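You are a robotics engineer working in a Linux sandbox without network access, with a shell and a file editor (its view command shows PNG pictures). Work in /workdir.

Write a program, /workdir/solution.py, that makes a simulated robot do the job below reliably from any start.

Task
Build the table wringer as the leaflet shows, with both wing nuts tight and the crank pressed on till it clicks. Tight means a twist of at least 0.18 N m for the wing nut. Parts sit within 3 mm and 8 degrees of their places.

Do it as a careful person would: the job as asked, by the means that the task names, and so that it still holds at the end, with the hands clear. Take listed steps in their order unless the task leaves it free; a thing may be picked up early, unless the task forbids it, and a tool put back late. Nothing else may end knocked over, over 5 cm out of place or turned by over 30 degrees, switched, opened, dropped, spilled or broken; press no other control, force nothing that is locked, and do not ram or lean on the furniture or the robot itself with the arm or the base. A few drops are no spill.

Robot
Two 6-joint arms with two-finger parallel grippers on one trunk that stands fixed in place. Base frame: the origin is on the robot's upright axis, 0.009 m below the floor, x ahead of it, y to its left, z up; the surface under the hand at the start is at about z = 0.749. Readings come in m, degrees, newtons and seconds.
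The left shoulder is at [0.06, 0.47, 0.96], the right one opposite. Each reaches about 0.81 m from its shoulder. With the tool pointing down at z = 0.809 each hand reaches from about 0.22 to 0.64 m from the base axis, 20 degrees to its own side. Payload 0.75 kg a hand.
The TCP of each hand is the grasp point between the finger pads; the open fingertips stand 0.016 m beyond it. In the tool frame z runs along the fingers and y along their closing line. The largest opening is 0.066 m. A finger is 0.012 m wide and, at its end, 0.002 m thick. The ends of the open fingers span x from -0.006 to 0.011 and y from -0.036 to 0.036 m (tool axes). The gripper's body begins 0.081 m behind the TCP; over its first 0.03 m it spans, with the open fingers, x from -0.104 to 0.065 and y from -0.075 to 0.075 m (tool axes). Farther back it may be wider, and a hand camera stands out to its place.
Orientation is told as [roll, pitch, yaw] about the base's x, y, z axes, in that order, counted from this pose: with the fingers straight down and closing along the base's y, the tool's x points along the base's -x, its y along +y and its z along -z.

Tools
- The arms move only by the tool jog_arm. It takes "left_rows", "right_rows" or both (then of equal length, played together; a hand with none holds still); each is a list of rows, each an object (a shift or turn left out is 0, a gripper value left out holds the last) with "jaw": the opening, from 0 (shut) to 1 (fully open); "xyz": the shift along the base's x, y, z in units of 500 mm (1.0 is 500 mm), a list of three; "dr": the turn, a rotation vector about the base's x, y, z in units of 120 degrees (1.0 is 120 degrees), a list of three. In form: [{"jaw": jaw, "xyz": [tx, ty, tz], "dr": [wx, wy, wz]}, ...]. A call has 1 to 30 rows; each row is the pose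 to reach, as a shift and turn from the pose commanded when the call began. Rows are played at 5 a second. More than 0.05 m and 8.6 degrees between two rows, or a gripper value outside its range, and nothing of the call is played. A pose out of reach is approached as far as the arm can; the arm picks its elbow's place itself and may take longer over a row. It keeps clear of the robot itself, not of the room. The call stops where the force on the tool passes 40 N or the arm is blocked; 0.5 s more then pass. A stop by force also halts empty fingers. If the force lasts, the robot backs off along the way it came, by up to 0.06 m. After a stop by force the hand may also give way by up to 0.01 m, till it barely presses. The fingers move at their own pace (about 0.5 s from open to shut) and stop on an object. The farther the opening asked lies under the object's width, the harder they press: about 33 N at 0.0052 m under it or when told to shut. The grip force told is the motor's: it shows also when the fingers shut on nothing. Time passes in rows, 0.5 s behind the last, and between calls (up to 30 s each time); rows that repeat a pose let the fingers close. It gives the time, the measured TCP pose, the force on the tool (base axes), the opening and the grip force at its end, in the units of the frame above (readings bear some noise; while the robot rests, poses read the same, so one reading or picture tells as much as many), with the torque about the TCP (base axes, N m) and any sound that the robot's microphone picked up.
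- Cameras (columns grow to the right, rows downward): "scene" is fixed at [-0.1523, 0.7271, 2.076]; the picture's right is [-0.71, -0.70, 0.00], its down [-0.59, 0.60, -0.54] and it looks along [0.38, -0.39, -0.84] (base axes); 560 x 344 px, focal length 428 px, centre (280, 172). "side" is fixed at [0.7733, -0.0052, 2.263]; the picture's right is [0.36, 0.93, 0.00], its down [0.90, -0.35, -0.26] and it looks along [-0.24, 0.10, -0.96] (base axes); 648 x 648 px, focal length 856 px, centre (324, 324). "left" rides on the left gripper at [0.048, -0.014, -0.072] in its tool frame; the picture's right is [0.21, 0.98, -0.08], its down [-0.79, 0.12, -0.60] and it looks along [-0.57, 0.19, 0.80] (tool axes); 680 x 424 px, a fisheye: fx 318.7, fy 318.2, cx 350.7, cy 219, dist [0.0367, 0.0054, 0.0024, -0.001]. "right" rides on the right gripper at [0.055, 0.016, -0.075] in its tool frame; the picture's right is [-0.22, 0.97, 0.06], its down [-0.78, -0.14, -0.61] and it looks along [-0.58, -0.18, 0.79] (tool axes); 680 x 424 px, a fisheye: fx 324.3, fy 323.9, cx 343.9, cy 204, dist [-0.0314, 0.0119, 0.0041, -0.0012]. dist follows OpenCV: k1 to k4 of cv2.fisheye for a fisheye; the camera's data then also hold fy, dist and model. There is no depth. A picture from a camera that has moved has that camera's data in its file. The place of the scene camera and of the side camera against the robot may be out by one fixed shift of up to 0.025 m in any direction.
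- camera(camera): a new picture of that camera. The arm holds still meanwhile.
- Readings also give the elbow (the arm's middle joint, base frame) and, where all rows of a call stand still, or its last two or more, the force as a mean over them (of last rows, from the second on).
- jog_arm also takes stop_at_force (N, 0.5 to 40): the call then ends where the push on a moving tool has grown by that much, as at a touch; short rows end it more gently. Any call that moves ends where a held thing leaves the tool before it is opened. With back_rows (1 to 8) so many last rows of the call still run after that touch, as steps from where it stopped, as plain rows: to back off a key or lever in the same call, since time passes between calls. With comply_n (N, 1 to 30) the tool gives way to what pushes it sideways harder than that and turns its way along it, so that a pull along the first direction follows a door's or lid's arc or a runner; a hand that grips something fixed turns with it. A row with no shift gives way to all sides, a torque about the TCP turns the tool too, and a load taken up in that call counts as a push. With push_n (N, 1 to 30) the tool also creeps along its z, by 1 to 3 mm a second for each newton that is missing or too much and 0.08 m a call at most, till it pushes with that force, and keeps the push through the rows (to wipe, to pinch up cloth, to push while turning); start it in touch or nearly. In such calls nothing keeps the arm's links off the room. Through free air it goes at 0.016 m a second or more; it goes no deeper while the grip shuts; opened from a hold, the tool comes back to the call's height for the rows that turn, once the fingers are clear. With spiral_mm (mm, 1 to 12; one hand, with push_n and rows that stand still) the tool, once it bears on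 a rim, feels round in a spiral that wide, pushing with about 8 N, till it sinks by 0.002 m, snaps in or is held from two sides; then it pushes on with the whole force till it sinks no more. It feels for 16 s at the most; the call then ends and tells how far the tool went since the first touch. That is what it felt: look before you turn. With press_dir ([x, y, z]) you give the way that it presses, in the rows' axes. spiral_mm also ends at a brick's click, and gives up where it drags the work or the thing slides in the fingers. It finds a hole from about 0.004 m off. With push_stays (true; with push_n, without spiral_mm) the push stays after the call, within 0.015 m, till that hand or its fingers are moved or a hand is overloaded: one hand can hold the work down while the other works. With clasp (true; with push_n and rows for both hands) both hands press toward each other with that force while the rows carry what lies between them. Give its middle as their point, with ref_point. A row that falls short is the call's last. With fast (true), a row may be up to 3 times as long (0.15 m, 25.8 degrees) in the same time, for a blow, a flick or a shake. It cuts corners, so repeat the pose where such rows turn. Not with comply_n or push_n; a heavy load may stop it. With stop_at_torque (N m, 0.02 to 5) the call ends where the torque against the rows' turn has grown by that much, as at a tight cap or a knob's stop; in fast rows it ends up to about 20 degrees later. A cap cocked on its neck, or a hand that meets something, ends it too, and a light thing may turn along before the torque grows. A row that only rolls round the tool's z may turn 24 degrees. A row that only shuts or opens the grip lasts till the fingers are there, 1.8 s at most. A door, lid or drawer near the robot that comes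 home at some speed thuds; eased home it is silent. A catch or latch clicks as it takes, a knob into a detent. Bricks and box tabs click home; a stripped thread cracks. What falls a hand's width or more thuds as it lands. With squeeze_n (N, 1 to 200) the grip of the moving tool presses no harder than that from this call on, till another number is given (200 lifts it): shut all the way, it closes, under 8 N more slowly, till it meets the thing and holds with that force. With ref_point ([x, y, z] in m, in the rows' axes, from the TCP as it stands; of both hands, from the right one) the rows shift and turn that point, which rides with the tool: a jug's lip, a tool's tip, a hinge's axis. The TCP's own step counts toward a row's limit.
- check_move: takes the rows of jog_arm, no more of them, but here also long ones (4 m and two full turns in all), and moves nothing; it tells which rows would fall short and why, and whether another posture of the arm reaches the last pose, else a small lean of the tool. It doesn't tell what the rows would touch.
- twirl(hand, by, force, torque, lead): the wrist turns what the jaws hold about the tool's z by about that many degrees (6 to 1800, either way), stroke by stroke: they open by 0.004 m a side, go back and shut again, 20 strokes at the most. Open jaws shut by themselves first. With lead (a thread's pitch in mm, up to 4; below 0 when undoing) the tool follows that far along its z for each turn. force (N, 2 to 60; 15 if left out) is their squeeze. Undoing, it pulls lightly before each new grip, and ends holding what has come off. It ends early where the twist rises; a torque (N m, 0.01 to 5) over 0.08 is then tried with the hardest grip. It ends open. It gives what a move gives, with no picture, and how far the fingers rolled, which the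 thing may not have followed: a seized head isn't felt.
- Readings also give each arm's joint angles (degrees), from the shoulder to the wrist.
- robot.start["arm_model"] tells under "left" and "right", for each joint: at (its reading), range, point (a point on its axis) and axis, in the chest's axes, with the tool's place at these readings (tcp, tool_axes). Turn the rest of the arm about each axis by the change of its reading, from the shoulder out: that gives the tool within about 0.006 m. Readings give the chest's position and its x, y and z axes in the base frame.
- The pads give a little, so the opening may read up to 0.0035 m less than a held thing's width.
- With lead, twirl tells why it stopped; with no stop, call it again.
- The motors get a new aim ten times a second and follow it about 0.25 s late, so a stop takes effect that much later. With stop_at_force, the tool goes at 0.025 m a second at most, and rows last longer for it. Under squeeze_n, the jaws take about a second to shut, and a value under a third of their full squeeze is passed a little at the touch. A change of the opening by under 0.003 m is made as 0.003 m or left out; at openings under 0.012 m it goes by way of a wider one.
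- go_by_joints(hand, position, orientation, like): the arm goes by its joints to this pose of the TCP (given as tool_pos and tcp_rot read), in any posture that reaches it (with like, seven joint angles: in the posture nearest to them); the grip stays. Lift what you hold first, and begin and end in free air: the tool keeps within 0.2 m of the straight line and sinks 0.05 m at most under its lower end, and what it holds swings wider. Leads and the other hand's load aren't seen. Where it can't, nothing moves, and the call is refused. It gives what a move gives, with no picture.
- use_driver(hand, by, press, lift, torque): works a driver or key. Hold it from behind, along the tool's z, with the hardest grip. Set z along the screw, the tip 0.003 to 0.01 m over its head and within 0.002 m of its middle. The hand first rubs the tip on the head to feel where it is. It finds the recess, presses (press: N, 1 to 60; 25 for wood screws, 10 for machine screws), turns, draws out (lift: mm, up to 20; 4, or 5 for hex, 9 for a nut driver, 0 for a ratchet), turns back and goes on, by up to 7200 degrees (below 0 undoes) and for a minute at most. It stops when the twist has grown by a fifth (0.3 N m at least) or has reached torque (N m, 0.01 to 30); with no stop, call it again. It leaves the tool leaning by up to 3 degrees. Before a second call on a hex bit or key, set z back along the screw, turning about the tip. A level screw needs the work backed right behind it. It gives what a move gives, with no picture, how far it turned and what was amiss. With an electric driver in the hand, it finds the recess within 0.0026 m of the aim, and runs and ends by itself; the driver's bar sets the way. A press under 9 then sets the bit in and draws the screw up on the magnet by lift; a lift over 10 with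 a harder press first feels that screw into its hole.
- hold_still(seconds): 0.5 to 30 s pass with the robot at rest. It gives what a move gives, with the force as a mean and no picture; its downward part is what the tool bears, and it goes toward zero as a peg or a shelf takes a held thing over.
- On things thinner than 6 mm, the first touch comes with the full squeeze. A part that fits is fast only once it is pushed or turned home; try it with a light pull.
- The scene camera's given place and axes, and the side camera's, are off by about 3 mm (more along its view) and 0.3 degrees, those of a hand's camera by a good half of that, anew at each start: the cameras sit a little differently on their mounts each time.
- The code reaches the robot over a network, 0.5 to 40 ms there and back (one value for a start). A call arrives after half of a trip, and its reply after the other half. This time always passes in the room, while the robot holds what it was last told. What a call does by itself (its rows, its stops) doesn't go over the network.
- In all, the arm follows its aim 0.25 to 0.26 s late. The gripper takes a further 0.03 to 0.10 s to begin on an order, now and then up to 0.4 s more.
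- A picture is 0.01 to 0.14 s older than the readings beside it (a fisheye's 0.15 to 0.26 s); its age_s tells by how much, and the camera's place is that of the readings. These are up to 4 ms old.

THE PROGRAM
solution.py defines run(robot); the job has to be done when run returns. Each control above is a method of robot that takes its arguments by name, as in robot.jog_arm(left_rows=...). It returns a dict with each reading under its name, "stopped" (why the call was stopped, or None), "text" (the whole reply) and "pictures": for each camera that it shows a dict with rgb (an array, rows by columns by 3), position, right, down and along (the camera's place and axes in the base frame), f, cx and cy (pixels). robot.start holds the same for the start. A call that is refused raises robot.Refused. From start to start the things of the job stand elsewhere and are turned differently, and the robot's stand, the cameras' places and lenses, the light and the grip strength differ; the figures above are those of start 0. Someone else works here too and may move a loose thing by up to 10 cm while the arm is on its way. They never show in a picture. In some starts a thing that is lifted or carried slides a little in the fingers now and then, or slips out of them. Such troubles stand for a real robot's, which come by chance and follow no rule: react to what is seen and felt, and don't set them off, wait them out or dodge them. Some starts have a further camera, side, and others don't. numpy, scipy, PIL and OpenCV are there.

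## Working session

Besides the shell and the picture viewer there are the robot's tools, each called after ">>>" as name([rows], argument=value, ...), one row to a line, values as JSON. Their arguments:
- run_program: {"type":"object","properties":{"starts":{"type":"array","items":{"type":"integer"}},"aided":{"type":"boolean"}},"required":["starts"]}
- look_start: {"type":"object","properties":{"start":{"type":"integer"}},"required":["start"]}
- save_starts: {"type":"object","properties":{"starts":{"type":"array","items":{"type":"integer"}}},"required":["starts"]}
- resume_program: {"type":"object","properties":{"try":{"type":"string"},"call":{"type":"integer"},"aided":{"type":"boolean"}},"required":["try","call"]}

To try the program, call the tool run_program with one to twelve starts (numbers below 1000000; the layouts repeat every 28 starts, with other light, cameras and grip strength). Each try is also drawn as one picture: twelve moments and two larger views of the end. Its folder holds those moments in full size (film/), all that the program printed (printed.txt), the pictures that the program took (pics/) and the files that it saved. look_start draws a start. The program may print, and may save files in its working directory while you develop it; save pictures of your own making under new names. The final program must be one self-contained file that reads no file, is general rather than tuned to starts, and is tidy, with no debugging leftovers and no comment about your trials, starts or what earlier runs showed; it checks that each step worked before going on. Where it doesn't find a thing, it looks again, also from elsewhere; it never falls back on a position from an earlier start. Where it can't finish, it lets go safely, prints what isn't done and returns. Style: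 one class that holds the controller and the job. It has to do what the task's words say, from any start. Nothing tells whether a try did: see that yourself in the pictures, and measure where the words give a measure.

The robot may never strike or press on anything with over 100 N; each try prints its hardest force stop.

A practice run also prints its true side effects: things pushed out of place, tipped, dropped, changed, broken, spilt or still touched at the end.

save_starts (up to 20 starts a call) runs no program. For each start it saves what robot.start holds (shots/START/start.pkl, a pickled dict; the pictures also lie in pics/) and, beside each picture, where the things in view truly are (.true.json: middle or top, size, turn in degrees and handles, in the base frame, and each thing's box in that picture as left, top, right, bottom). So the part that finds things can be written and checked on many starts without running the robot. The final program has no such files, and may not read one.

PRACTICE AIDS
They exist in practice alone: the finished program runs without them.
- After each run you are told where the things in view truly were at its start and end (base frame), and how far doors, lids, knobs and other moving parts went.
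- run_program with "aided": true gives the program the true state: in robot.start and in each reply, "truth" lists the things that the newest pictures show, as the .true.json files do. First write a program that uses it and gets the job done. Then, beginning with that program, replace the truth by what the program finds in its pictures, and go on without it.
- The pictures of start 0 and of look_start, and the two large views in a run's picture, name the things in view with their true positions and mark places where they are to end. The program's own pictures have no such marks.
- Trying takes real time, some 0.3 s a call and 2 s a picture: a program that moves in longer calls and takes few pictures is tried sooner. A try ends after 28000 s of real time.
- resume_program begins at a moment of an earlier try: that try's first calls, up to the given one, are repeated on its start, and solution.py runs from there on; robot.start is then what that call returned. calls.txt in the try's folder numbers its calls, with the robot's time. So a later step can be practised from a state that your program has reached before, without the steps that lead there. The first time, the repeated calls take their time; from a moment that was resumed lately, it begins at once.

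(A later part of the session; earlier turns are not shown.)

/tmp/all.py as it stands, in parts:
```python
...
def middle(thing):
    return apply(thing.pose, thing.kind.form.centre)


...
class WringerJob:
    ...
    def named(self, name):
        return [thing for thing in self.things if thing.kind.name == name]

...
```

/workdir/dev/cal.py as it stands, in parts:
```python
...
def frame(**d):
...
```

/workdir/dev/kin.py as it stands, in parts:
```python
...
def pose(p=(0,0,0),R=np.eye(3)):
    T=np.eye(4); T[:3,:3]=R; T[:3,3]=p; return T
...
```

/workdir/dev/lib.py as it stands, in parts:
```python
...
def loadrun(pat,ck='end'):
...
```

```bash
cd /workdir && cat src/c_parts.py src/f_plan.py
```

```text
# ---------------------------------------------------------------- the kit, in millimetres

PAINTS = ["none", "table", "green", "steel", "wood", "brass", "red", "cream", "grey", "white",
          "black"]
SIDES = (1, -1)
CHEEK, STUD = 135.0, 21.5   # the slotted cheeks along the frame's x, their studs along its y
POST_TOP, STUD_TOP, SLOT_FLOOR, HUB_END = 179.7, 206.0, 60.0, 186.5


def frame_solids():
    solids = [box(-155, 155, -68, 68, 0, 7, "green")]
    for end in SIDES:
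        x0, x1 = end * CHEEK - 10, end * CHEEK + 10
        solids += [box(end * 101.5, end * 104.5, -49.5, 49.5, 7, 13, "green"),
                   box(-101.5, 101.5, end * 46.5, end * 49.5, 7, 13, "green"),
                   prism([(-62, 7), (62, 7), (31, 40), (-31, 40)], 0, x0, x1, "green"),
                   box(x0, x1, -6.75, 6.75, 40, SLOT_FLOOR, "green"),
                   lathe((end * CHEEK, STUD, 0), 2,
                         [(POST_TOP, 3), (STUD_TOP - 1, 3), (STUD_TOP, 2)], "steel")]
        for s in SIDES:
            post = [(s * 6.75, 40), (s * 31, 40), (s * 31, 156), (s * 13, 156), (s * 6.75, 148)]
            solids += [prism(post, 0, x0, x1, "green"),
                       box(x0, x1, s * 13, s * 31, 156, POST_TOP, "green")]
    return solids


def pan_solids():
    def ring(x, y, c):
        half = [(x, y - c), (x - c, y), (c - x, y), (-x, y - c)]
        return half + [(-a, -b) for a, b in half]
    outer, inner = ring(100, 45, 3.5), ring(97.5, 42.5, 2.5)
    walls = [prism([outer[i - 1], outer[i], inner[i], inner[i - 1]], 2, 0, 18, "white")
             for i in range(8)]
    return [prism(inner, 2, 0, 2, "white"), *walls]


def bearing_solids():
    ears = [box(a * 11.2, a * 15.7, b * 6, b * 17, 0, 20, "wood") for a in SIDES for b in SIDES]
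    return [box(-15.7, 15.7, -6, 6, 0, 15.5, "wood"), *ears]


def roller_solids(paint, reach):
    return [lathe((0, 0, 0), 0, [(-110, 20), (110, 20)], paint),
            lathe((0, 0, 0), 0, [(-156, 5), (-110, 5)], "steel"),
            lathe((0, 0, 0), 0, [(110, 5), (reach, 5)], "steel")]


def block_solids():
    flanges = [box(s * 11.2, s * 15.7, -17, 17, 0, 34.5, "brass") for s in SIDES]
    return [box(-11, 11, -6, 6, 0, 34.5, "brass"), *flanges,
            lathe((0, 0, 0), 2, [(34.5, 3), (46, 3)], "brass")]


def buffer_solids():
    return [lathe((0, 0, 0), 2, [(0, 10.85), (19.4, 10.85)], "red", [(0, 4.3), (19.4, 4.3)])]


def bar_solids(z=0):
    solids = [box(-115, 115, -16, 16, z, z + 14, "green")]
    for end in SIDES:
        solids += [box(end * 115, end * 155, -31, 31, z, z + 14, "green"),
                   lathe((end * CHEEK, STUD, z), 2, [(13, 4.25), (14.05, 4.25)], "black")]
    return solids


def nut_solids():
    wing = np.array([(6.2, 3), (11.5, 4.7), (18, 15), (17.3, 20), (13.3, 21), (6.2, 11.7)])
    return [lathe((0, 0, 0), 2, [(0, 7.2), (12, 6.5)], "steel", [(0, 3.2), (12, 3.2)]),
            *(prism(wing * (s, 1), 0, -1.5, 1.5, "steel") for s in SIDES)]


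def crank_solids():
    return [lathe((0, 0, 0), 2, [(0, 13), (28, 13)], "green"), box(0, 64, -8, 8, 23, 28, "green"),
            lathe((56, 0, 0), 2, [(28, 8), (48, 10.5), (68, 11), (88, 8)], "red")]


def rest_solids():
    solids = [box(-130, 130, -4.2, 4.2, 0, 3, "wood")]
    for end in SIDES:
        solids.append(box(end * 130, end * 141, -58, 58, 0, 20, "wood"))
        solids += [box(end * 130, end * 141, y - 2.5, y + 2.5, 20, 28, "wood")
                   for y in (-47.5, -25, 25, 47.5)]
    return solids


def leaflet_solids():
    return [prism([(-98, 0), (98, 0), (59, 272)], 0, -215, 215, "white")]


def finger_solids(opening, knuckles=False):
    """The two fingers in the tool's frame; they toe in, so they hold with their tips."""
    def section(side, z, x0, x1, y0, y1):
        return [(x, side * (opening / 2 + y), z)
                for x, y in ((x0, y0), (x1, y0), (x1, y1), (x0, y1))]
    solids = [loft(section(s, 16, -2.6, 7.6, 0, 2), section(s, -30, -18.8, 16.8, 4.5, 22), "black")
              for s in SIDES]
    if knuckles:
        for s in SIDES:
            middle = section(s, -44, -25, 26, 3, 31)
            solids += [loft(section(s, -30, -19, 17, 4, 22), middle, "black"),
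                       loft(middle, section(s, -80, -37, 30, 3, 38), "black")]
    return solids


TIP = shift(2.5 * MM, 0, 12 * MM)   # where the fingertips hold, in the tool's frame
DOWN = np.diag([-1.0, 1.0, -1.0, 1.0])
# Shut fingers that push against the x axis with an edge of their tips at the origin.
PRODS = np.array([rz(way) @ rx(lean) @ rz(-90) @ DOWN @ shift(-7 * MM, 0, -15.5 * MM)
                  for way in range(30, 151, 10) for lean in (40, 50, 60, 70)])
LEANS = (0, 15, -15, 30, -30, 42, -42)


def pinches(point, across, width, leans=LEANS, seating=45, cost=0.0, room=7):
    """Grips at a point, closing along the y of across, from either side and at several leans.

    Those that lean by no more than seating also serve to put the part into the wringer.
    """
    return [Record(point=np.array(point, float), width=width, room=room, seats=abs(lean) <= seating,
                   turn=across @ ry(lean) @ rz(side) @ DOWN, cost=cost)
            for lean in leans for side in (0, 180)]


def sized(grips, scale):
    """Grips as tool poses in the part's axes, in metres."""
    return [Record(pose=shift(*grip.point * scale * MM) @ grip.turn @ inv(TIP), seats=grip.seats,
                   width=grip.width * scale * MM, cost=grip.cost,
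                   opening=(grip.width * scale + 2 * grip.room) * MM) for grip in grips]


def grips_for(name):
    about = (*LEANS, 52, -52, 90, -90, 132, -132)
    if name == "frame":
        return [grip for s in SIDES for grip in pinches((CHEEK, s * 19, 128), rz(90), 20, room=9)]
    if name == "pan":
        return [*(grip for x in (-16, 0, 16)
                  for grip in pinches((x, 43.8, 12), SAME, 2.5, seating=15, cost=abs(x) / 50)),
                *pinches((98.8, 0, 9), rz(90), 2.5, seating=-1, cost=4)]
    if "roller" in name:
        return [grip for x in (-9, 0, 9)
                for grip in pinches((x, 0, -6), SAME, 40, LEANS[:5], 15, abs(x) / 20)]
    if name == "bar":
        return [grip for x in (-25, 0, 25) for slant in (0, 13, -13)
                for grip in pinches((x, 0, 9 if slant else 7.5), rx(slant), 32, room=6,
                                    seating=20 - abs(x), cost=(abs(x) + abs(slant)) / 6)]
    if name == "bearing":
        return [*pinches((0, 0, 10), rz(90), 31, about, 15),
                *pinches((13, 0, 10), SAME, 34, about, -1, 1.5)]
    if name == "brass block":
        return [*pinches((0, 0, 22), rz(90), 31, about, 30),
                *pinches((13, 0, 20), SAME, 34, about, -1, 2)]
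    if name == "buffer":
        return pinches((0, 0, 10), SAME, 21, about[:11], 15)
    if name == "wing nut":
        return pinches((0, 0, 15), SAME, 36, (*LEANS, 52, -52, 65, -65, 80, -80, 95, -95, 115, -115,
                                              135, -135), 0, room=6)
    if name == "crank":
        hub = [(10, 0, (0, -20)), (8, 0, (15,)), (9, 15, (0, 20)), (7.5, 15, (27,)), (7, 15, (34,))]
        handle = [(62, roll, (0, 20, 35)) for roll in (0, 20, -20)]
        grips = [grip for s in SIDES
                 for x, width, cost, places in ((0, 26, 0, hub), (56, 21.7, 3, handle))
                 for z, roll, leans in places
                 for grip in pinches((x, 0, z), rz(-s * roll) @ rx(s * 90) @ rz(s * 90), width,
                                     leans, cost=cost, room=6)]
        for grip in grips:   # it goes on by its hub, with the hand leaning away from the wringer
            grip.seats = grip.point[0] == 0 and grip.turn[2, 2] < -0.4
        return grips
    return []


def clamp_paths(scale):
    """From either side, the open tool's way astride the crank's cheek and hub.

    It ends with the inner fingertip on the shaft.
    """
    way = MM * np.array([(-2, -62, 28), (-2, -52, 22), (-2, -44, 16), (-2, -38, 12), (-2, -24, 9),
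                         (0.5, -15, 6), (1, 2, 5), (0, 0, 0)])
    return np.array([shift(*(way * [1, side, 1] + np.array([CHEEK - 10, 0, 85.5]) * scale * MM).T)
                     @ rx(65 * side) @ ry(2) @ rz(-95 * side) @ DOWN
                     @ shift(2.6 * MM, side * OPEN / 2, -16 * MM) for side in SIDES])


def twins_of(name, period, scale):
    """The turns after which a thing looks and works the same."""
    twins = [rz(yaw) for yaw in range(0, 360, period)]
    if "roller" in name:
        twins = [twin @ rx(roll) for roll in (0, 14, -14, 28, -28) for twin in twins]
    if name == "buffer":
        twins += [shift(z=19.4 * MM * scale) @ rx(180) @ twin for twin in twins[::6]]
    return np.array(twins)


def make_kinds(scale):
    """The kinds of things at the kit's scale.

    A kind looks the same after a turn by its period about its z; it lies on the table in one of
    its lies, usually the first, with some wobble in height, roll and pitch. Its marks are the
    solids that tell its two ends apart.
    """
    def kind(name, solids, count, period, turns=(SAME,), wobble=(1.5, 0.4, 0.4), raised=0, marks=()):
        small = max(norm(item.corners).max() for item in solids) < 60
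        form, lies = shape(solids, scale, 1.5 if small else 4), []
        for turn in turns:
            corners = apply(turn, form.corners)
            middle = (corners.min(0) + corners.max(0)) / 2 * (not raised)
            lies.append(shift(*-middle[:2], raised * scale * MM - corners[:, 2].min()) @ turn)
        return name, Record(name=name, form=form, count=count, period=period, lies=lies,
                            wobble=wobble, small=small, grips=sized(grips_for(name), scale),
                            twins=twins_of(name, period, scale),
                            marks=shape(marks, scale, 1.5) if marks else None)

    frame, bar = frame_solids(), bar_solids()
    return dict([
        kind("frame", frame, 1, 360, marks=[item for item in frame if item.paint == "steel"]),
        kind("leaflet", leaflet_solids(), 1, 360, wobble=(2, 2, 0.5)),
        kind("bar", bar, 1, 360, marks=[item for item in bar if item.paint == "black"]),
        kind("grey roller", roller_solids("grey", 156), 1, 180, wobble=(3, 0.01, 1), raised=5),
        kind("pan", pan_solids(), 1, 180),
        kind("cream roller", roller_solids("cream", 180), 1, 360, wobble=(3, 0.01, 1), raised=5,
             marks=[lathe((0, 0, 0), 0, [(160, 5), (180, 5)], "steel")]),
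        kind("rest", rest_solids(), 1, 180),
        kind("crank", crank_solids(), 1, 360, (rx(92), rx(-92)), (1.5, 2, 2)),
        kind("buffer", buffer_solids(), 2, 30, (SAME, ry(90))),
        kind("brass block", block_solids(), 2, 180, (SAME, rx(90), ry(90))),
        kind("bearing", bearing_solids(), 2, 180, (SAME, rx(90), ry(90), rx(180))),
        kind("wing nut", nut_solids(), 2, 180, (ry(95), SAME), (1.5, 8, 3)),
    ])



# ---------------------------------------------------------------- room on the table

CELL, MAP_CORNER, MAP_SIZE = 2.5 * MM, np.array([-0.1, -1.0]), np.array([460, 880])
MARGINS = np.array([1.5, 4, 7, 12, 20, 32]) * MM


def level(pose, height):
    """The pose with the same place and heading that stands upright at a height."""
    return shift(*pose[:2, 3], height) @ rz(heading(pose[:3, 0]))


def grid(step, height):
    x, y = np.mgrid[0.17:0.9:step, -0.85:1.1:step]
    return np.dstack([x, y, np.full_like(x, height)])


def middle(thing):
    return apply(thing.pose, thing.kind.form.centre)


def corners_of(thing):
    return apply(thing.pose, thing.kind.form.corners)


def berth(points, corners):
    """How far, seen from above, points lie outside the hull of some corners."""
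    sides = ConvexHull(corners[:, :2]).equations
    return (points[..., :2] @ sides[:, :2].T + sides[:, 2]).max(-1)


def sketch(form, count=60):
    """A few points spread over a shape's edges."""
    points = np.vstack([form.corners, form.points, form.rims[:, :3] - form.rims[:, 6:7] * [0, 0, 1]
                        * np.abs(form.rims[:, 3:4])])
    chosen, far = [], norm(points - form.centre)
    while len(chosen) < count and far.max() > 0.011:
        chosen.append(points[far.argmax()])
        far = np.minimum(far if len(chosen) > 1 else np.inf, norm(points - chosen[-1]))
    return np.array(chosen)


def cells_of(points):
    return np.clip((points[..., :2] - MAP_CORNER) / CELL + 0.5, 0, MAP_SIZE - 1).astype(np.int32)


def relief(bodies, table):
    """Heights of the table, the robot's stand and the bodies, widened by each of the margins."""
    x, y = MAP_CORNER[:, None, None] + CELL * np.mgrid[:MAP_SIZE[0], :MAP_SIZE[1]]
    heights = np.where((x < 0.18) & (np.abs(y) < 0.64), 0.85, table).astype(np.float32)
    heights[np.hypot(x - 0.06, np.abs(y) - 0.47) < 0.085] = 1.0
    for form, pose in bodies:
        cells = cells_of(apply(pose, form.corners))
        area = tuple(slice(a, b + 1) for a, b in zip(cells.min(0), cells.max(0)))
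        eye = apply(pose, form.centre) + [0, 0, 60]
        beams = unit(np.dstack([x[area], y[area], 0 * x[area] + table]).reshape(-1, 3) - eye)
        top = eye[2] + cast(form, apply(inv(pose), eye), beams @ pose[:3, :3])[0] * beams[:, 2]
        heights[area] = np.maximum(heights[area], top.reshape(x[area].shape))
    discs = [np.uint8(np.hypot(*np.mgrid[-13:14, -13:14]) <= m / CELL + 0.5) for m in MARGINS]
    return Record(table=table, tops=np.dstack([cv2.dilate(heights, disc) for disc in discs])
                  .reshape(-1, len(MARGINS)))


def headroom(ground, points):
    """For each set of points and each margin, the least height above the relief."""
    cells = cells_of(points)
    tops = ground.tops[cells[..., 0] * MAP_SIZE[1] + cells[..., 1]]
    return (points[..., 2:].astype(np.float32) - tops).min(-2)


def finger_points(opening):
    sections = [(16, -2.6, 7.6, 0, 2), (8, -5.4, 9.2, 1, 5.5), (0, -8.2, 10.8, 1.5, 9),
                (-12, -12.5, 13.2, 3, 14), (-30, -19, 17, 4, 22), (-44, -25, 26, 3, 31),
                (-62, -31, 28, 3, 35)]
    return np.array([(x, side * (opening / MM / 2 + y), z) for z, x0, x1, y0, y1 in sections
                     for side in SIDES for x, y in ((x0, y0), (x0, y1), (x1, y0), (x1, y1),
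                                                    ((x0 + x1) / 2, y1))]) * MM


def palm_points():
    across = np.interp(np.linspace(-108, 72, 9), [-108, -45, 45, 72], [32, 77, 77, 36])
    points = [(x, y, -60) for x in (32, 51, 70) for y in (-34, -12, 12, 34)]
    for x, half in zip(np.linspace(-108, 72, 9), across):
        points += [(x, y, -78) for y in np.linspace(-half, half, round(half / 11) + 1)]
        points += [(x, side * half, z) for side in SIDES for z in (-112, -145)]
    return np.array(points) * MM


PALM = palm_points()


def arm_points(tools, joints):
    """Points on the gripper's body and under the forearm."""
    waist, slope = np.radians(joints[..., 0]), np.radians(joints[..., 1] + joints[..., 2])
    along = np.stack([np.cos(waist) * np.sin(slope), np.sin(waist) * np.sin(slope), np.cos(slope)], -1)
    aside = np.stack([-np.sin(waist), np.cos(waist), 0 * waist], -1)
    axes = np.stack([along, aside, np.cross(aside, along)], -2)
    forearm = np.array([(-back, y, 0.04) for back in np.arange(0, 0.23, 0.028) for y in (-0.03, 0, 0.03)])
    wrist = apply_each(tools, np.array([[0, 0, -HAND]]))
    return np.concatenate([apply_each(tools, PALM), wrist + forearm @ axes], -2)


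def effort(arm, tools, opening, ground, rise=0.04):
    """How awkward it is for an arm to bring its tool to each pose; infinite where it cannot."""
    joints = solve(arm, tools)
    room = np.minimum(leeway(joints), leeway(solve(arm, shift(z=rise) @ tools)) + 2)
    cost = np.where(room > 0, 4 * np.exp(-np.maximum(room, 0) / 6) + 2 * (1 + tools[..., 2, 2]), np.inf)
    cost += np.maximum(np.abs(joints[..., 3]) - 105, 0) / 5
    can = np.isfinite(cost)
    fingers = headroom(ground, apply_each(tools[can], finger_points(opening))) > -1.5 * MM
    cost[can] += np.array([np.inf, 3, 1, 0.3, 0, 0, 0])[fingers.sum(-1)]
    can = np.isfinite(cost)
    body = headroom(ground, arm_points(tools[can], joints[can])) > MARGINS * 0.7
    cost[can] += np.array([np.inf, 8, 3, 1.2, 0.4, 0, 0])[body.sum(-1)]
    return cost


def grip_efforts(arms, kind, poses, ground, rise=0.04):
    """Efforts by arm, grip, pose and twin for holding a thing at some poses."""
    twins = np.reshape(poses, (-1, 1, 4, 4)) @ kind.twins
    return np.array([[effort(arm, twins @ grip.pose, grip.opening, ground, rise) + grip.cost
                      + slant_cost(kind, twins @ grip.pose) for grip in kind.grips] for arm in arms])


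def slant_cost(kind, tools):
    """The fingers close level, unless they hold something round."""
    round_thing = "roller" in kind.name or kind.name == "crank"
    return np.where(round_thing | (np.abs(tools[..., 2, 1]) < 0.25), 0, np.inf)


def relay(arms, thing, stops, final, ground, later, must_stop):
    """The first leg of the easiest way to get a thing into a grip from which it can be seated.

    final holds the effort of seating by arm and grip; on the way the thing may be put down at
    any of the stops, for another grip or the other arm.
    """
    here = grip_efforts(arms, thing.kind, thing.pose, ground)[:, :, 0] + thing.grudges
    onward = final + (np.inf if must_stop else 0)
    if (here.min(-1) + onward).min() > 9:
        there = grip_efforts(arms, thing.kind, stops.poses, later)
        holding, least = final, there.min(-1)
        for _ in range(4):
            lying_there = (least + holding[..., None]).min((0, 1))[stops.settles]
            through = least + lying_there + stops.costs + 5
            holding = np.minimum(final, through.min(-1, initial=np.inf))
        onward = np.minimum(onward, through.min(-1, initial=np.inf))
    total = here + onward[..., None]
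    a, g, t = np.unravel_index(total.argmin(), total.shape)
    if np.isinf(total.min()):
        raise Setback("no grip is within reach")
    leg = Record(arm=arms[a], grip=thing.kind.grips[g], twin=thing.kind.twins[t], choice=(a, g),
                 stop=None, lifts=True, cost=total.min())
    if must_stop or onward[a, g] < final[a, g]:
        i = through[a, g].argmin()
        twin = thing.kind.twins[there[a, g, i].argmin()]
        leg.stop, leg.settled = stops.poses[i] @ twin, stops.poses[stops.settles[i]]
    return leg


def odd_pinch(arms, thing, ground):
    """The easiest way to pinch a small thing about its middle, whichever way it is turned."""
    points, best = apply(thing.pose, sketch(thing.kind.form)), Record(cost=np.inf)
    boss = {"wing nut": (0, 0, 0.007), "crank": (0, 0, 0.013)}.get(thing.kind.name)
    centre = apply(thing.pose, boss or thing.kind.form.centre)
    points = points[norm(points - centre) < 0.036]
    for yaw in range(0, 360, 15):
        extent = apply(rz(-yaw), points - centre)[:, 1]
        opening = min(np.ptp(extent) + 0.009, OPEN)
        tools = (shift(*centre) @ rz(yaw) @ shift(y=(extent.min() + extent.max()) / 2)
                 @ ry(np.arange(-50, 51, 10)) @ DOWN @ inv(TIP))
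        for arm in arms:
            costs = effort(arm, tools, opening, ground, 0.02) + 30 * opening
            if costs.min() < best.cost:
                grip = Record(pose=inv(thing.pose) @ tools[costs.argmin()], width=None, opening=opening)
                best = Record(arm=arm, grip=grip, twin=SAME, stop=None, lifts=True, cost=costs.min())
    if np.isinf(best.cost):
        raise Setback("no hand can get at it")
    return best


def bar_slide(arms, bar, ground, plot):
    """A way to slide the bar by a corner of its head to where it can be lifted by its middle."""
    scale, centre, legs = bar.kind.form.high[0] / 155, middle(bar), []
    steps = [np.append(rz(way)[:3, 0] * length, [0, 0, turn]) for way in range(0, 360, 30)
             for length in (0.05, 0.1, 0.15) for turn in (0, 0.5, -0.5)]
    paths = np.array([[moved(bar.pose, t * step) for t in (0.2, 0.4, 0.6, 0.8, 1)] for step in steps])
    points = apply_each(paths, sketch(bar.kind.form) * [1, 1, 0])
    stops = paths[(headroom(ground, points)[..., 1] > -0.005).all(1) & within(points, plot, 0).all((1, 2)), -1]
    onward = np.minimum(grip_efforts(arms, bar.kind, stops, ground).min((0, 1, 3)), 100 * stops[:, 0, 3])
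    lugs = [grip for x in SIDES for y in SIDES for grip in pinches((x * CHEEK, y * 26, 7.5), rz(90), 40)]
    for arm, grip in ((arm, grip) for grip in sized(lugs, scale / MM) for arm in arms):
        costs = effort(arm, np.vstack([[bar.pose], stops]) @ grip.pose, grip.opening, ground, 0.01)
        legs += [Record(arm=arm, grip=grip, twin=SAME, stop=stop, lifts=False, cost=cost)
                 for stop, cost in zip(stops, costs[0] + costs[1:] + onward) if np.isfinite(cost)]
    if not legs:
        raise Setback("no hand can get at it")
    return min(legs, key=lambda leg: leg.cost + 5 * norm(leg.stop[:3, 3] - centre))


def free_stops(kind, ground, plot, lies=1, count=500):
    """Poses on the bare table in which a thing may be put down, most of them between the arms."""
    dice = np.random.default_rng(0)
    x, y, yaw, luck = dice.uniform([0.2, -0.5, 0, 0], [0.75, 1, 360, 1], (60 * count, 4)).T
    nearer, farther = (np.hypot(x - 0.06, np.abs(y) + side * 0.47) for side in (-1, 1))
    keep = (nearer < 0.66) & ((farther < 0.7) | (luck < (0.12 if kind.small else 1)))
    places = shift(x[keep], y[keep], ground.table) @ rz(yaw[keep])
    lies = [(lie, 0) for lie in kind.lies[:lies + (kind.name in ("crank", "wing nut"))]]
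    if "roller" in kind.name:
        lies = [(shift(z=kind.form.high[2]), 4)]
    points = np.vstack([apply(lie, sketch(kind.form)) for lie, _ in lies]) * [1, 1, 0]
    points = apply_each(places, np.vstack([points, points[:24] * [1, 0.2, 0]]))
    free = (headroom(ground, points) > -2 * MM).sum(1) * within(points, plot, 0.04 * kind.small).all(1)
    chosen = np.flatnonzero(free >= 4 + kind.small)[:count * 2 // len(kind.twins) // len(lies)]
    settles = list(range(len(lies)))
    if kind.name == "wing nut":
        for lean in (10, -10, 18, -18):
            lies.append((shift(z=abs(lean) * 0.125 * MM) @ ry(lean), (lean / 12) ** 2))
            settles.append(1)
    return Record(poses=np.vstack([places[chosen] @ lie for lie, _ in lies]),
                  costs=np.concatenate([(6 - free[chosen]) * 0.7 + cost for _, cost in lies]),
                  settles=np.concatenate([np.arange(len(chosen)) + i * len(chosen) for i in settles]))


def raised(arm, joints, height):
    """The posture with the tool that much higher, drawn in as far as the arm's reach demands."""
    if not height:
        return joints
    pose = shift(z=height) @ forward(arm.name, joints)
    wrist = pose[:3, 3] - HAND * pose[:3, 2] - SHOULDER[arm.name]
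    most = np.sqrt(max(0.598 ** 2 - wrist[2] ** 2, 0.01))
    pose[:2, 3] -= unit(wrist[:2]) * max(0, norm(wrist[:2]) - most)
    return np.clip(postures(arm.name, pose), JOINT_LOW, JOINT_HIGH)


def safest_route(arm, goal, carried, ground):
    """Postures from the arm's aim to the goal that keep the hand and its load off the relief."""
    heights, best = (0, 0.04, 0.1, 0.17, 0.26), (np.inf, None)
    ups, downs = ([raised(arm, joints, height) for height in heights
                   if not height or forward(arm.name, joints)[2, 3] + height < ground.table + 0.42]
                  for joints in (arm.aim, goal))

    def leg(a, b):
        path = np.linspace(a, b, 2 + int(norm((b - a) * [1, 1, 0.6, 0.4, 0.4, 0.3]) / 1.5))
        tools = biased(arm.name, arm.bias, path)
        points = np.concatenate([apply_each(tools, carried), arm_points(tools, path)], 1)
        risk = np.array([400, 60, 25, 10, 4, 2, 1])[(headroom(ground, points) > MARGINS).sum(1)]
        return (risk[1:] + risk[:-1]) @ norm(np.diff(points, axis=0)).max(1), list(path[1:])

    climbs, descents = ([leg(a, b) for a, b in zip(ups, ups[1:])],
                        [leg(b, a) for a, b in zip(downs, downs[1:])])
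    for i, j in np.ndindex(len(ups), len(downs)):
        legs = [*climbs[:i], leg(ups[i], downs[j]), *descents[:j][::-1]]
        cost = sum(cost for cost, _ in legs)
        if cost < best[0]:
            best = cost, [arm.aim, *(joints for _, path in legs for joints in path)]
    return np.array(best[1])


def seat_of(name, end, scale):
    """Where a part belongs, in the frame's axes; end tells which cheek it goes to."""
    x, y, z = {"pan": (0, 0, 7), "bearing": (CHEEK, 0, SLOT_FLOOR), "cream roller": (0, 0, 80.5),
               "grey roller": (0, 0, 120.5), "brass block": (CHEEK, 0, 125.5),
               "buffer": (CHEEK, 0, 160), "bar": (0, 0, POST_TOP),
               "wing nut": (CHEEK, STUD, POST_TOP + 14), "crank": (158.5, 0, 80.5)}[name]
    return shift(*np.array([x * end, y, z]) * scale * MM) @ ry(90 * (name == "crank"))


def turns_at_seat(name):
    """The turns about its own z that a part is free to have at its seat."""
    return rz(np.arange(0, 360, 15)) if name in ("wing nut", "crank") else SAME[None]


def short_of(name, seat, distance):
    """The pose in which a part has that far left to go to its seat, in the frame's axes."""
    return (shift(x=distance) if name == "crank" else shift(z=distance)) @ seat


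def misfit(name, pose, place):
    """The gap from a place to a part's pose in the frame's axes, but for the turn that is free."""
    if name in ("pan", "bearing", "brass block", "bar"):
        return gap(pose, place)
    axis = 0 if "roller" in name else 2
    return np.append((pose - place)[:3, 3], np.cross(place[:3, axis], pose[:3, axis]))


def sits(kind, error):
    if kind.name == "pan":   # anywhere in its pocket, but not with an edge on the rim
        highest = error[2] + np.abs(error[3:5]) @ kind.form.high[1::-1]
        return norm(error[:2]) < 3.2 * MM and highest < 3.5 * MM
    return norm(error[:3]) < 2.6 * MM and norm(error[3:]) < np.radians(6)
STAGES = {"pan": (14, 6, 0), "bearing": (127, 119.7, 62), "cream roller": (112, 92, 0),
          "grey roller": (72, 52, 0), "brass block": (61, 54.2, 0), "buffer": (26, 11.5, 0),
          "bar": (33, 26.3, 0), "wing nut": (19, 12.3, 0), "crank": (45.5, 21.5, 0)}
```

```bash
cd /workdir && cat dev/harness.py dev/xb.py dev/mk; cat dev/lib.py | head -70; ls dev; ls runs/044_start10 | head -30
```

```text
import sys,pickle,traceback,os,copy
np.set_printoptions(suppress=True,linewidth=220,precision=1)
class Spy:
    def __init__(s,r): s.r=r; s.n=0; s.start=r.start; s.Refused=r.Refused; s.truth={}; s.last=r.start; s.seen=[]; s.t=r.start.get('time_s',0); s.keep(r.start)
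    def keep(s,o):
        if o.get('truth'): s.now=o['truth']; s.seen.append((s.n,o['truth']))
    def __getattr__(s,name):
        f=getattr(s.r,name)
        def g(**k):
            s.n+=1; o=f(**k); s.keep(o); s.last=o; s.t=o.get('time_s',s.t)
            if o.get('stopped'): log('  STOP',name,o['stopped'])
            for l in o.get('text','').split('\n'):
                if any(w in l for w in('sound','hear','click','thud','crack','microph')) or (name=='twirl' or 'push_n' in k) and not l.startswith(('left_','right_','chest','time')): log('  TEXT',l)
            return o
        return g
def log(*a): print('%4d %4.0f'%(SPY.n,SPY.t),*a,flush=True)
def six(g): return (np.asarray(g)*[1e3,1e3,1e3,57.3,57.3,57.3]).round(1)
def state(J): return {k:v for k,v in J.__dict__.items() if k not in('robot','reply')}
def checkpoint(J,name):
    pickle.dump(state(J),open('ck_%s_%d.pkl'%(name,SPY.n),'wb')); log('== checkpoint',name,'cpu %.0f'%time.process_time())
def raw(v): return Record(hand=v.hand,lens=v.lens,joints=v.joints,rgb=v.rgb,width=v.width,n=getattr(v,'n',0))
VIEWS=[]
_snap=WringerJob.snap
def snap(J,arm):
    v=_snap(J,arm); v.n=SPY.n; r=raw(v); r.rgb=None; r.things=[(t.kind.name,t.pose) for t in J.things]; r.hold=getattr(arm,'hold',None) if arm.load else None; r.load=arm.load and arm.load.kind.name; r.bias=arm.bias; VIEWS.append(r); return v
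WringerJob.snap=snap
def trace(J,what,view,thing,x):
    if what=='step': checkpoint(J,x[0].split()[0][:4]+(str(x[-1]) if len(x)>2 else '')); return
    if what=='setback': log('SETBACK',x); return
    n=thing.kind.name[:5]
    if what=='width': return
    if what=='leg':
        T=thing.pose@x.twin@x.grip.pose; log('LEG',n,x.arm.name,'cost %.1f'%x.cost,'at',middle(thing)*1e3,'tilt %.0f'%angle(T[:3,2],[0,0,-1]),'odd' if not x.grip.width else 'seat' if x.stop is None else x.stop[:3,3]*1e3); return
    if view is None: log(' ',what,n,six(x),true_rel(J,thing) if what=='SEAT' else ''); return
    a=J.arms[view.hand]; old=a.tool@a.hold if what=='load' else thing.pose; new=nearest_twin(thing.kind,x.pose,old); B=inv(a.tool@TIP)
    log(' ',what,n,'s%.0f w%.0f n%d'%(x.score*100,x.weakest*100,x.count),six(gap(B@new@inv(old)@inv(B),SAME) if what=='load' else gap(new,old)),'dw %.1f'%((a.width-a.grip.width)*1e3) if what=='load' else '')
    z=2; im=cv2.resize((255*(view.rgb[...,::-1]/255.)**.8).astype(np.uint8),None,fx=z,fy=z,interpolation=cv2.INTER_CUBIC) if getattr(view,'im',None) is None else view.im; view.im=im
    for p in edges_in(view,thing.kind.form,x.pose,J.bodies(thing),2.5).pixels: cv2.circle(im,tuple(np.round((p+.5)*z-.5).astype(int).tolist()),1,(255,255,0) if what=='frame' else (255,0,255),-1)
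    cv2.imwrite('v%04d.jpg'%view.n,im,[1,80])
WringerJob.trace=trace
_follow=WringerJob.follow; MOVES=open('moves.txt','w')
def follow(J,arm,path,*a,**k):
    q=arm.joints; r=_follow(J,arm,path,*a,**k); T=biased(arm.name,arm.bias,path[-1]); B=inv(rz(path[-1][0]))
    print(SPY.n,sys._getframe(1).f_code.co_name,sys._getframe(2).f_code.co_name,len(path),'dq',path[-1]-q,'eq',arm.joints-path[-1],'err',six(gap(B@arm.tool,B@T)),'sag',arm.sag,'q',arm.joints,'lag',(arm.joints-postures(arm.name,arm.command))*10,arm.name,k.get('free',True),file=MOVES,flush=True); return r
WringerJob.follow=follow
TN={'frame':'frame','leaflet':'leaflet','bar':'top bar','pan':'drip','grey roller':'grey top','cream roller':'cream','rest':'rest','crank':'crank','buffer':'buffer','brass block':'brass','wing nut':'nut','bearing':'bearing'}
def true_rel(J,t):
    T=[o for _,x in SPY.seen for o in x]
    if not T: return ''
    f=[o for o in T if 'frame' in o['name']][-1]; F=shift(*f['centre'][:2],f['foot_top_z'][0])@rz(heading(J.frame.pose[:3,0])); S=seat_of(t.kind.name,t.end,J.scale); c=apply(S,t.kind.form.centre)
    O=[o for o in SPY.now if TN[t.kind.name] in o['name']]
    if not O: return 'unseen'
    o=min(O,key=lambda o:norm(apply(inv(F),np.array(o['centre']))-c)); return '%s tilt %s yaw %s z %s'%((apply(inv(F),np.array(o['centre']))-c)*1e3,o['tilt'],o['yaw'],o['foot_top_z'])
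def run(robot):
    global SPY
    sys.stdout=open('out.txt','w'); SPY=Spy(robot)
    if 'RESUME' in globals():
        J=WringerJob.__new__(WringerJob); J.robot=SPY; r=robot.start if 'left_tool_pos' in robot.start else SPY.hold_still(seconds=0.5)
        C=[(f,pickle.load(open(f,'rb'))) for f in RESUME]
        f,c=min(C,key=lambda c:sum(norm(c[1]['arms'][h].joints-postures(h,read_tool(r,h))) for h in HANDS)); J.__dict__.update(c); J.note(r); SPY.n+=int(f[:-4].split('_')[-1]); log('resumed',f)
        if hasattr(J,'kinds'):
            J.kinds=make_kinds(J.scale)
            for t in J.things:
                if t.kind.name in STAGES or t is J.frame: t.kind=J.kinds[t.kind.name]; t.grudges=0
        if 'fixup' in globals(): fixup(J)
    else: J=WringerJob(SPY)
    try: main(J)
    except Exception: traceback.print_exc(file=sys.stdout)
    finally:
        checkpoint(J,'end'); pickle.dump((VIEWS,SPY.seen),open('views.pkl','wb')); sys.stdout.flush()
def main(J):
    J.build()
#!/bin/bash
# dev/mk tail.py : builds solution.py from src plus dev tails
cd /workdir; cat src/*.py "$@" > solution.py; python -m py_compile solution.py && python -m pyflakes solution.py 2>/dev/null | head
import sys,time,glob
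from util import *
SRC=''.join(open(f).read() for f in sorted(glob.glob('/workdir/src/*.py'))); open('/tmp/all.py','w').write(SRC); exec(compile(SRC,'/tmp/all.py','exec'))
np.set_printoptions(suppress=True,precision=2,linewidth=200)
def tr(L,name):
    out=[]
    for r in L:
        for t in r['truth']:
            if name in t['name'] and not any(norm(np.subtract(t['centre'],u['centre']))<.004 for u in out): out.append(t)
    return out
def tpose(o): return shift(*o['centre'][:2],o['foot_top_z'][0])@rz(o['yaw'])
def draw(v,items,z=2,crop=None,gam=.7,others=()):
    im=zoom((255*(v.rgb[...,::-1]/255.)**gam).astype(np.uint8),z); c=(340*z,212*z)
    for n,(form,T) in enumerate(items):
        o=edges_in(v,form,T,list(others)+[it for m,it in enumerate(items) if m!=n],1.5)
        for p in o.pixels: cv2.circle(im,tuple(np.round((p+.5)*z-.5).astype(int).tolist()),1 if z>=2 else 0,[(255,0,255),(255,255,0),(0,0,255)][n%3],-1)
        if n==0: c=project(v.lens,apply(inv(v.pose)@T,form.centre))*z
    return cv2.getRectSubPix(im,crop,(float(c[0]),float(c[1]))) if crop else im
def label(im,t): cv2.putText(im,t,(3,14),0,.45,(0,0,0),3); cv2.putText(im,t,(3,14),0,.45,(255,255,255),1); return im
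def loadrun(pat,ck='end'):
    d=sorted(glob.glob('/workdir/runs/'+pat))[-1]; J=WringerJob.__new__(WringerJob); J.__dict__.update(pickle.load(open(sorted(glob.glob(d+'/ck_%s*'%ck))[-1],'rb')))
    V,seen=pickle.load(open(d+'/views.pkl','rb')); J.dir=d
    for h in HANDS:
        import os,re
        F=sorted(glob.glob(d+'/pics/*%s*.png'%h),key=lambda f:[int(a) for a in re.findall(r'\d+',os.path.basename(f))]); W=[v for v in V if v.hand==h]
        for v,f in zip(W,F[len(F)-len(W):]): v.file=f
    J.kinds=make_kinds(J.scale); WringerJob.trace=lambda *a:None
    for t in J.things:
        if t.kind.name in STAGES or t is J.frame: t.kind=J.kinds[t.kind.name]
    return J,V,seen
def dev(J,v):
    if v.rgb is None: v.rgb=np.ascontiguousarray(cv2.imread(v.file)[...,::-1])
    return J.develop(v)
def topview(J,S,st=.003):
    x,y=np.mgrid[.95:.12:-st,1.0:-.75:-st]; im=np.ascontiguousarray((np.exp(mosaic(S,np.dstack([x,y,0*x+J.table]))[0])-8).astype(np.uint8)[...,::-1]); px=lambda p:(round((1.0-p[1])/st),round((.95-p[0])/st))
    cv2.polylines(im,[np.array([px(apply(J.plot,[a*.35,b*.7,0])) for a,b in((1,1),(1,-1),(-1,-1),(-1,1))])],True,(0,0,255),1)
    for t in J.things:
        if t.pose is not None:
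            cv2.polylines(im,[cv2.convexHull(np.array([px(p) for p in corners_of(t)]))],True,(255,0,255),1)
            if getattr(t.kind,'small',0): cv2.putText(im,t.kind.name[:2],px(middle(t)+[0,-.025,0]),0,.4,(255,0,0),1)
    return im
PAL=np.float32([(0,0,0),(90,90,90),(0,200,0),(255,0,255),(20,70,130),(0,220,255),(0,0,255),(200,255,200),(255,120,0),(255,255,255),(60,0,0)])
def oddsim(v): return np.clip(v.odds/255.@PAL,0,255).astype(np.uint8)
a.png
b.png
base0.py
c1.py
c2.py
c3.py
c4.py
c5.py
c6.py
c7.py
c8.py
cal.py
e1.py
e2.py
e3.py
e4.py
ed.py
harness.py
kin.py
lg
lib.py
lo
m1.py
m2.py
m3.py
mk
moves.txt
o0.txt
o1.txt
obs18.pkl
off18.pkl
p1.py
p2.py
p7.py
p8.py
p9.py
pall
par
plan_view.py
pv
sb
t1.py
t10.py
t11.py
t12.py
t13.py
t14.py
t15.py
t16.py
t17.py
t18.py
t2.py
t20.py
t21.py
t3.py
t4.py
t5.py
t6.py
t7.py
t8.py
t9.py
tl
tv.py
util.py
x1.py
x2.py
x3.py
x4.py
x5.py
x6.py
x7.py
x8.py
xb.py
calls.txt
ck_end_313.pkl
ck_held_292.pkl
film
film.png
moves.txt
out.txt
pics
printed.txt
solution.py
v0286.jpg
v0288.jpg
views.pkl
```

```bash
cd /workdir/dev && cat x8.py; cat ed.py; python - <<'E'
from lib import *
for s in (0,7,10,15,28,33,35,37):
    J,V,seen=loadrun('043_start%d'%s)
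    print(s,round(J.scale,3),[os.path.basename(f) for f in glob.glob(J.dir+'/ck_crea*')+glob.glob(J.dir+'/ck_grey*')])
E
grep -h "LEG crea\|LEG grey" ../runs/043*/out.txt | head -30; cat ../runs/044_start10/out.txt | tail -25
```

```text
RESUME=['/workdir/runs/043_start10/ck_crea1_284.pkl','/workdir/runs/043_start15/ck_crea1_289.pkl']
def main(J):
    arm=J.arms['left']; t=J.named('cream roller')[0]; J.grasp(J.next_leg(t),t); checkpoint(J,'held')
    def say(w):
        q=arm.joints; P=forward('left',q+np.vstack([np.zeros(6),np.eye(6)/100])); Jc=np.array([gap(p,P[0]) for p in P[1:]])/np.radians(.01)
        log(w,'q',q,'r%.3f z%.3f'%(norm((arm.tool[:3,3]-SHOULDER['left'])[:2]),arm.tool[2,3]),'lag',(q-postures('left',arm.command))[[1,2,4]],'F',J.reply['left_ft_force'],'tau',(Jc@np.r_[J.reply['left_ft_force'],J.reply['left_moment']])[[1,2,4]]*10)
    def go(q,n=6): J.follow(arm,np.vstack([np.linspace(arm.aim,q,n+1)[1:],[q]*3]),free=False)
    say('held'); q=arm.joints.copy(); q2=q[1]; q[1]-=3; q[2]-=9; q[4]+=9; go(q); say('elbow')
    q[3]=0; q[5]=np.clip(np.round(q[5]/180)*180,-165,165); q[4]+=8; go(q,14); say('rolled')
    for i in range(12):
        if q[4]<112: q[4]+=7
        else: q[2]+=5
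        go(q,4); say('curl')
        if arm.joints[1]<q2-.3: break
        if i==0: q[1]-=2
    for i in range(5): q[1]-=3; q[2]+=4; go(q,4); say('up')
    q[1:5]=[10,100,0,70]; go(q,25); say('in')
    for d in (1,-1,1,-1): q[[1,2,4]]+=5*d; go(q); say(d)
def sub(f,a,b,n=1):
    f='/workdir/'+(f if '/' in f else 'src/'+f+'.py'); s=open(f).read(); assert s.count(a)>=1,(f,a); open(f,'w').write(s.replace(a,b) if n==0 else s.replace(a,b,n))
def redef(f,name,new):
    import re
    f='/workdir/'+(f if '/' in f else 'src/'+f+'.py'); s=open(f).read()
    m=re.search(r'^( *)def %s\(.*?(?=\n+\1(?:def |class |# ---|[A-Za-z])|\Z)'%name,s,re.S|re.M); assert m,name
    open(f,'w').write(s[:m.start()]+new.strip('\n')+(s[m.end():] or '\n'))
 296  428 LEG cream left cost 0.3 at [346.  116.  771.2] tilt 15 seat
 311  454 LEG cream left cost 0.3 at [492.4 535.1 768.1] tilt 20 seat
 350  499 LEG grey  left cost 0.1 at [275.8 131.1 772. ] tilt 14 seat
 284  427 LEG cream left cost 1.7 at [352.2 -76.3 765.2] tilt 15 seat
 301  452 LEG cream left cost 2.4 at [347.9 -55.3 769.7] tilt 14 seat
 309  465 LEG cream left cost 0.3 at [401.1 142.9 761.7] tilt 20 seat
 289  430 LEG cream left cost 14.4 at [440.5 -97.2 758.9] tilt 30 [482.4 620.  752.5]
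 306  456 LEG cream left cost 15.7 at [431.9 -84.2 757.9] tilt 30 [482.4 620.  752.5]
 315  475 LEG cream left cost 1.9 at [429.3 430.6 752.5] tilt 20 seat
 333  498 LEG cream left cost 7.2 at [379.1 -12.2 760.8] tilt 31 seat
 356  531 LEG grey  left cost 1.6 at [372.5 -89.9 757.8] tilt 31 seat
 364  544 LEG grey  left cost 0.5 at [325.9 -52.6 757.4] tilt 20 seat
 262  392 LEG cream left cost 0.3 at [348.9 115.6 769.7] tilt 15 seat
 297  440 LEG grey  left cost 0.0 at [278.4 130.8 770.6] tilt 0 seat
 260  378 LEG cream left cost 1.4 at [340.3  99.7 770.2] tilt 15 seat
 296  425 LEG grey  left cost 0.2 at [273.2 115.1 767.4] tilt 20 seat
 220  324 LEG cream left cost 0.6 at [350.4  15.4 756.4] tilt 15 seat
 262  373 LEG grey  left cost 0.3 at [283.3  31.3 756. ] tilt 20 seat
 272  386 LEG cream left cost 0.6 at [350.6  13.8 754.7] tilt 15 seat
 309  436 LEG grey  left cost 0.3 at [283.9  31.4 755.6] tilt 20 seat
 292  439 == checkpoint held cpu 2
 292  439 held q [-57.9  57.5  53.  -12.1  58.9  47. ] r0.601 z0.770 lag [ 0.6  1.  -0.3] F [-1.9, 2.8, -0.2] tau [ 7.4 10.6  6.3]
 293  441 elbow q [-57.8  57.3  44.4 -11.7  67.9  47. ] r0.612 z0.816 lag [ 4.5  1.2 -0. ] F [4.5, -7.4, -10.6] tau [ 51.5  11.6 -14.9]
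 294  445 rolled q [-57.9  57.4  44.4  -0.   75.4   0.2] r0.584 z0.808 lag [ 4.5  1.1 -0.5] F [8.9, -11.5, -11.3] tau [ 43.7  -4.6 -29. ]
 295  447 curl q [-57.9  57.4  44.2   0.3  82.6   0.2] r0.560 z0.810 lag [ 4.3  0.8 -0.3] F [7.8, -12.0, -11.8] tau [ 43.8  -5.8 -31.9]
 296  449 curl q [-57.9  57.3  44.    0.2  89.9   0. ] r0.536 z0.815 lag [ 6.6  0.5 -0. ] F [11.5, -18.3, -14.3] tau [ 43.4 -21.5 -50.8]
 297  451 curl q [-57.8  57.3  44.2   0.1  96.2  -0. ] r0.514 z0.821 lag [ 6.4  0.6 -0.7] F [16.5, -24.8, -14.0] tau [ 30.  -43.1 -66.5]
 298  453 curl q [-57.9  57.4  43.7   0.1 103.4  -0.1] r0.493 z0.831 lag [ 6.3  0.2 -0.6] F [16.4, -25.4, -13.4] tau [ 24.8 -47.1 -69. ]
 299  455 curl q [-57.9  57.3  43.9   0.1 110.1  -0. ] r0.471 z0.842 lag [ 6.1  0.4 -0.9] F [15.2, -24.3, -14.4] tau [ 32.  -41.1 -66.7]
 300  457 curl q [-57.9  57.3  44.2   0.1 117.2  -0. ] r0.450 z0.855 lag [ 6.1  0.6 -0.7] F [13.2, -20.9, -13.8] tau [ 35.4 -31.5 -57.3]
 301  459 curl q [-57.9  57.4  49.2   0.1 117.2  -0. ] r0.431 z0.842 lag [ 6.1  0.1 -0.6] F [14.7, -22.8, -14.6] tau [ 29.7 -42.1 -60.9]
 302  461 curl q [-57.9  57.4  54.1   0.1 117.4  -0.1] r0.410 z0.830 lag [ 6.1  0.  -0.5] F [15.4, -25.1, -15.8] tau [ 26.2 -51.6 -63.3]
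 303  463 curl q [-57.9  57.   58.9  -0.  117.2  -0.1] r0.391 z0.823 lag [ 5.6 -0.2 -0.6] F [13.1, -20.9, -15.5] tau [ 23.9 -48.1 -57.6]
 304  464   STOP jog_arm stopped in row 5 (left hand): the force on the tool passed its limit at 40 N (the readings are from after the stop); the commanded pose is now the measured one
 304  464 up q [-57.9  55.7  62.4  -0.1 117.1   0. ] r0.379 z0.825 lag [1.1 0.4 0.1] F [-3.1, 4.4, -3.7] tau [22.3 18.4  1. ]
 305  466 up q [-57.9  47.9  66.7   0.1 117.8   0.1] r0.374 z0.870 lag [ 3.1 -0.3 -0.1] F [3.6, -7.2, -9.1] tau [ 25.7 -10.8 -25.6]
 306  468 up q [-57.9  44.6  71.1   0.  117.6   0.1] r0.360 z0.883 lag [ 2.8  0.  -0.2] F [4.6, -6.8, -8.6] tau [ 25.7 -10.2 -22.8]
 307  470 up q [-57.9  41.6  74.9   0.1 117.7   0.1] r0.347 z0.894 lag [ 2.9 -0.2 -0.2] F [3.6, -5.9, -9.2] tau [ 27.4  -7.8 -23.2]
 308  472 up q [-57.9  38.5  79.    0.1 117.6   0.2] r0.333 z0.905 lag [ 2.8 -0.1 -0.2] F [3.2, -6.3, -8.4] tau [ 24.9  -8.6 -21.2]
 309  478 in q [-57.8  10.9 100.    0.   70.6   0.2] r0.387 z0.935 lag [ 2.6 -0.1  0.9] F [3.7, -6.1, -6.1] tau [ 23.2  -4.  -13.5]
 310  480 1 q [-57.8  15.3 104.8   0.5  74.7   1. ] r0.342 z0.889 lag [ 0.7 -0.3 -0.4] F [2.8, -1.3, -3.6] tau [ 7.6 -4.4 -9.9]
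 311  483 -1 q [-57.8  11.   99.8   0.   70.5   0.1] r0.388 z0.936 lag [2.7 0.6 0.8] F [1.2, -2.4, -8.0] tau [32.1 15.3 -4.3]
 312  485 1 q [-57.8  15.1 104.8   0.3  74.7   1.4] r0.342 z0.890 lag [ 0.5 -0.2 -0.4] F [3.1, -2.7, -3.3] tau [  7.   -8.3 -11. ]
 313  487 -1 q [-57.7  10.9  99.8   0.   70.4   0.1] r0.388 z0.936 lag [2.6 0.7 0.7] F [1.5, -0.7, -8.1] tau [32.6 19.3 -1.9]
 313  487 == checkpoint end cpu 2Traceback (most recent call last):
  File "<stdin>", line 4, in <module>
NameError: name 'os' is not defined. Did you mean: 's'? Or did you forget to import 'os'?
```

```bash
cd /workdir/dev && sed -i '1s/.*/import sys,time,glob,os,re/' lib.py && sed -i '/^        import os,re$/d' lib.py && python - <<'E'
from lib import *
for s in (0,7,10,15,28,33,35,37):
    J,V,seen=loadrun('043_start%d'%s)
    print(s,round(J.scale,3),J.frame.pose[:3,3],[os.path.basename(f) for f in glob.glob(J.dir+'/ck_crea*')+glob.glob(J.dir+'/ck_grey*')+glob.glob(J.dir+'/ck_plac*')], middle(J.named('rest')[0]))
E
cat p9.py | head -30; ls /tmp/w*.pkl | wc -l
```

```text
0 0.994 [0.44 0.38 0.75] ['ck_crea1_296.pkl', 'ck_grey1_350.pkl', 'ck_plac_44.pkl'] [0.34 0.13 0.76]
7 0.934 [0.49 0.37 0.73] ['ck_crea1_272.pkl', 'ck_grey1_309.pkl', 'ck_plac_50.pkl'] [0.33 0.03 0.75]
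10 1.004 [0.42 0.44 0.74] ['ck_crea1_284.pkl', 'ck_plac_44.pkl'] [ 0.31 -0.04  0.76]
15 0.931 [0.41 0.27 0.73] ['ck_crea1_289.pkl', 'ck_grey1_356.pkl', 'ck_plac_40.pkl'] [ 0.4  -0.09  0.75]
28 0.994 [0.43 0.38 0.75] ['ck_crea1_262.pkl', 'ck_grey1_297.pkl', 'ck_plac_45.pkl'] [0.32 0.13 0.76]
33 0.93 [0.44 0.47 0.75] ['ck_crea1_260.pkl', 'ck_grey1_296.pkl', 'ck_plac_62.pkl'] [0.29 0.11 0.75]
35 0.931 [0.49 0.38 0.74] ['ck_crea1_220.pkl', 'ck_grey1_262.pkl', 'ck_plac_53.pkl'] [0.31 0.04 0.75]
37 1.073 [0.5  0.32 0.74] ['ck_plac_70.pkl'] [0.34 0.12 0.76]
from lib import *
ims=[]
for r,ns in (('15',(621,641)),('33',(581,)),('0',(559,))):
    J,V,seen=loadrun('043_start'+r)
    for n in ns:
        v=dev(J,[v for v in V if v.n==n][0]); a=J.arms[v.hand]; a.tool=biased(a.name,a.bias,v.joints); a.hold=v.hold; a.load=J.named(v.load)[0]; J.things=[a.load]; J.see_load(a,v)
        T=a.load.pose; c=project(v.lens,apply(inv(v.pose)@T,a.load.kind.form.centre))*3
        ims+=[cv2.getRectSubPix(zoom((255*(v.rgb[...,::-1]/255.)**.7).astype(np.uint8),3),(440,230),(float(c[0]),float(c[1]))),draw(v,[(a.load.kind.form,T)],z=3,crop=(440,230)),cv2.getRectSubPix(zoom(oddsim(v),3),(440,230),(float(c[0]),float(c[1])))]
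cv2.imwrite('/tmp/t.jpg',tile(ims,3))
28
```

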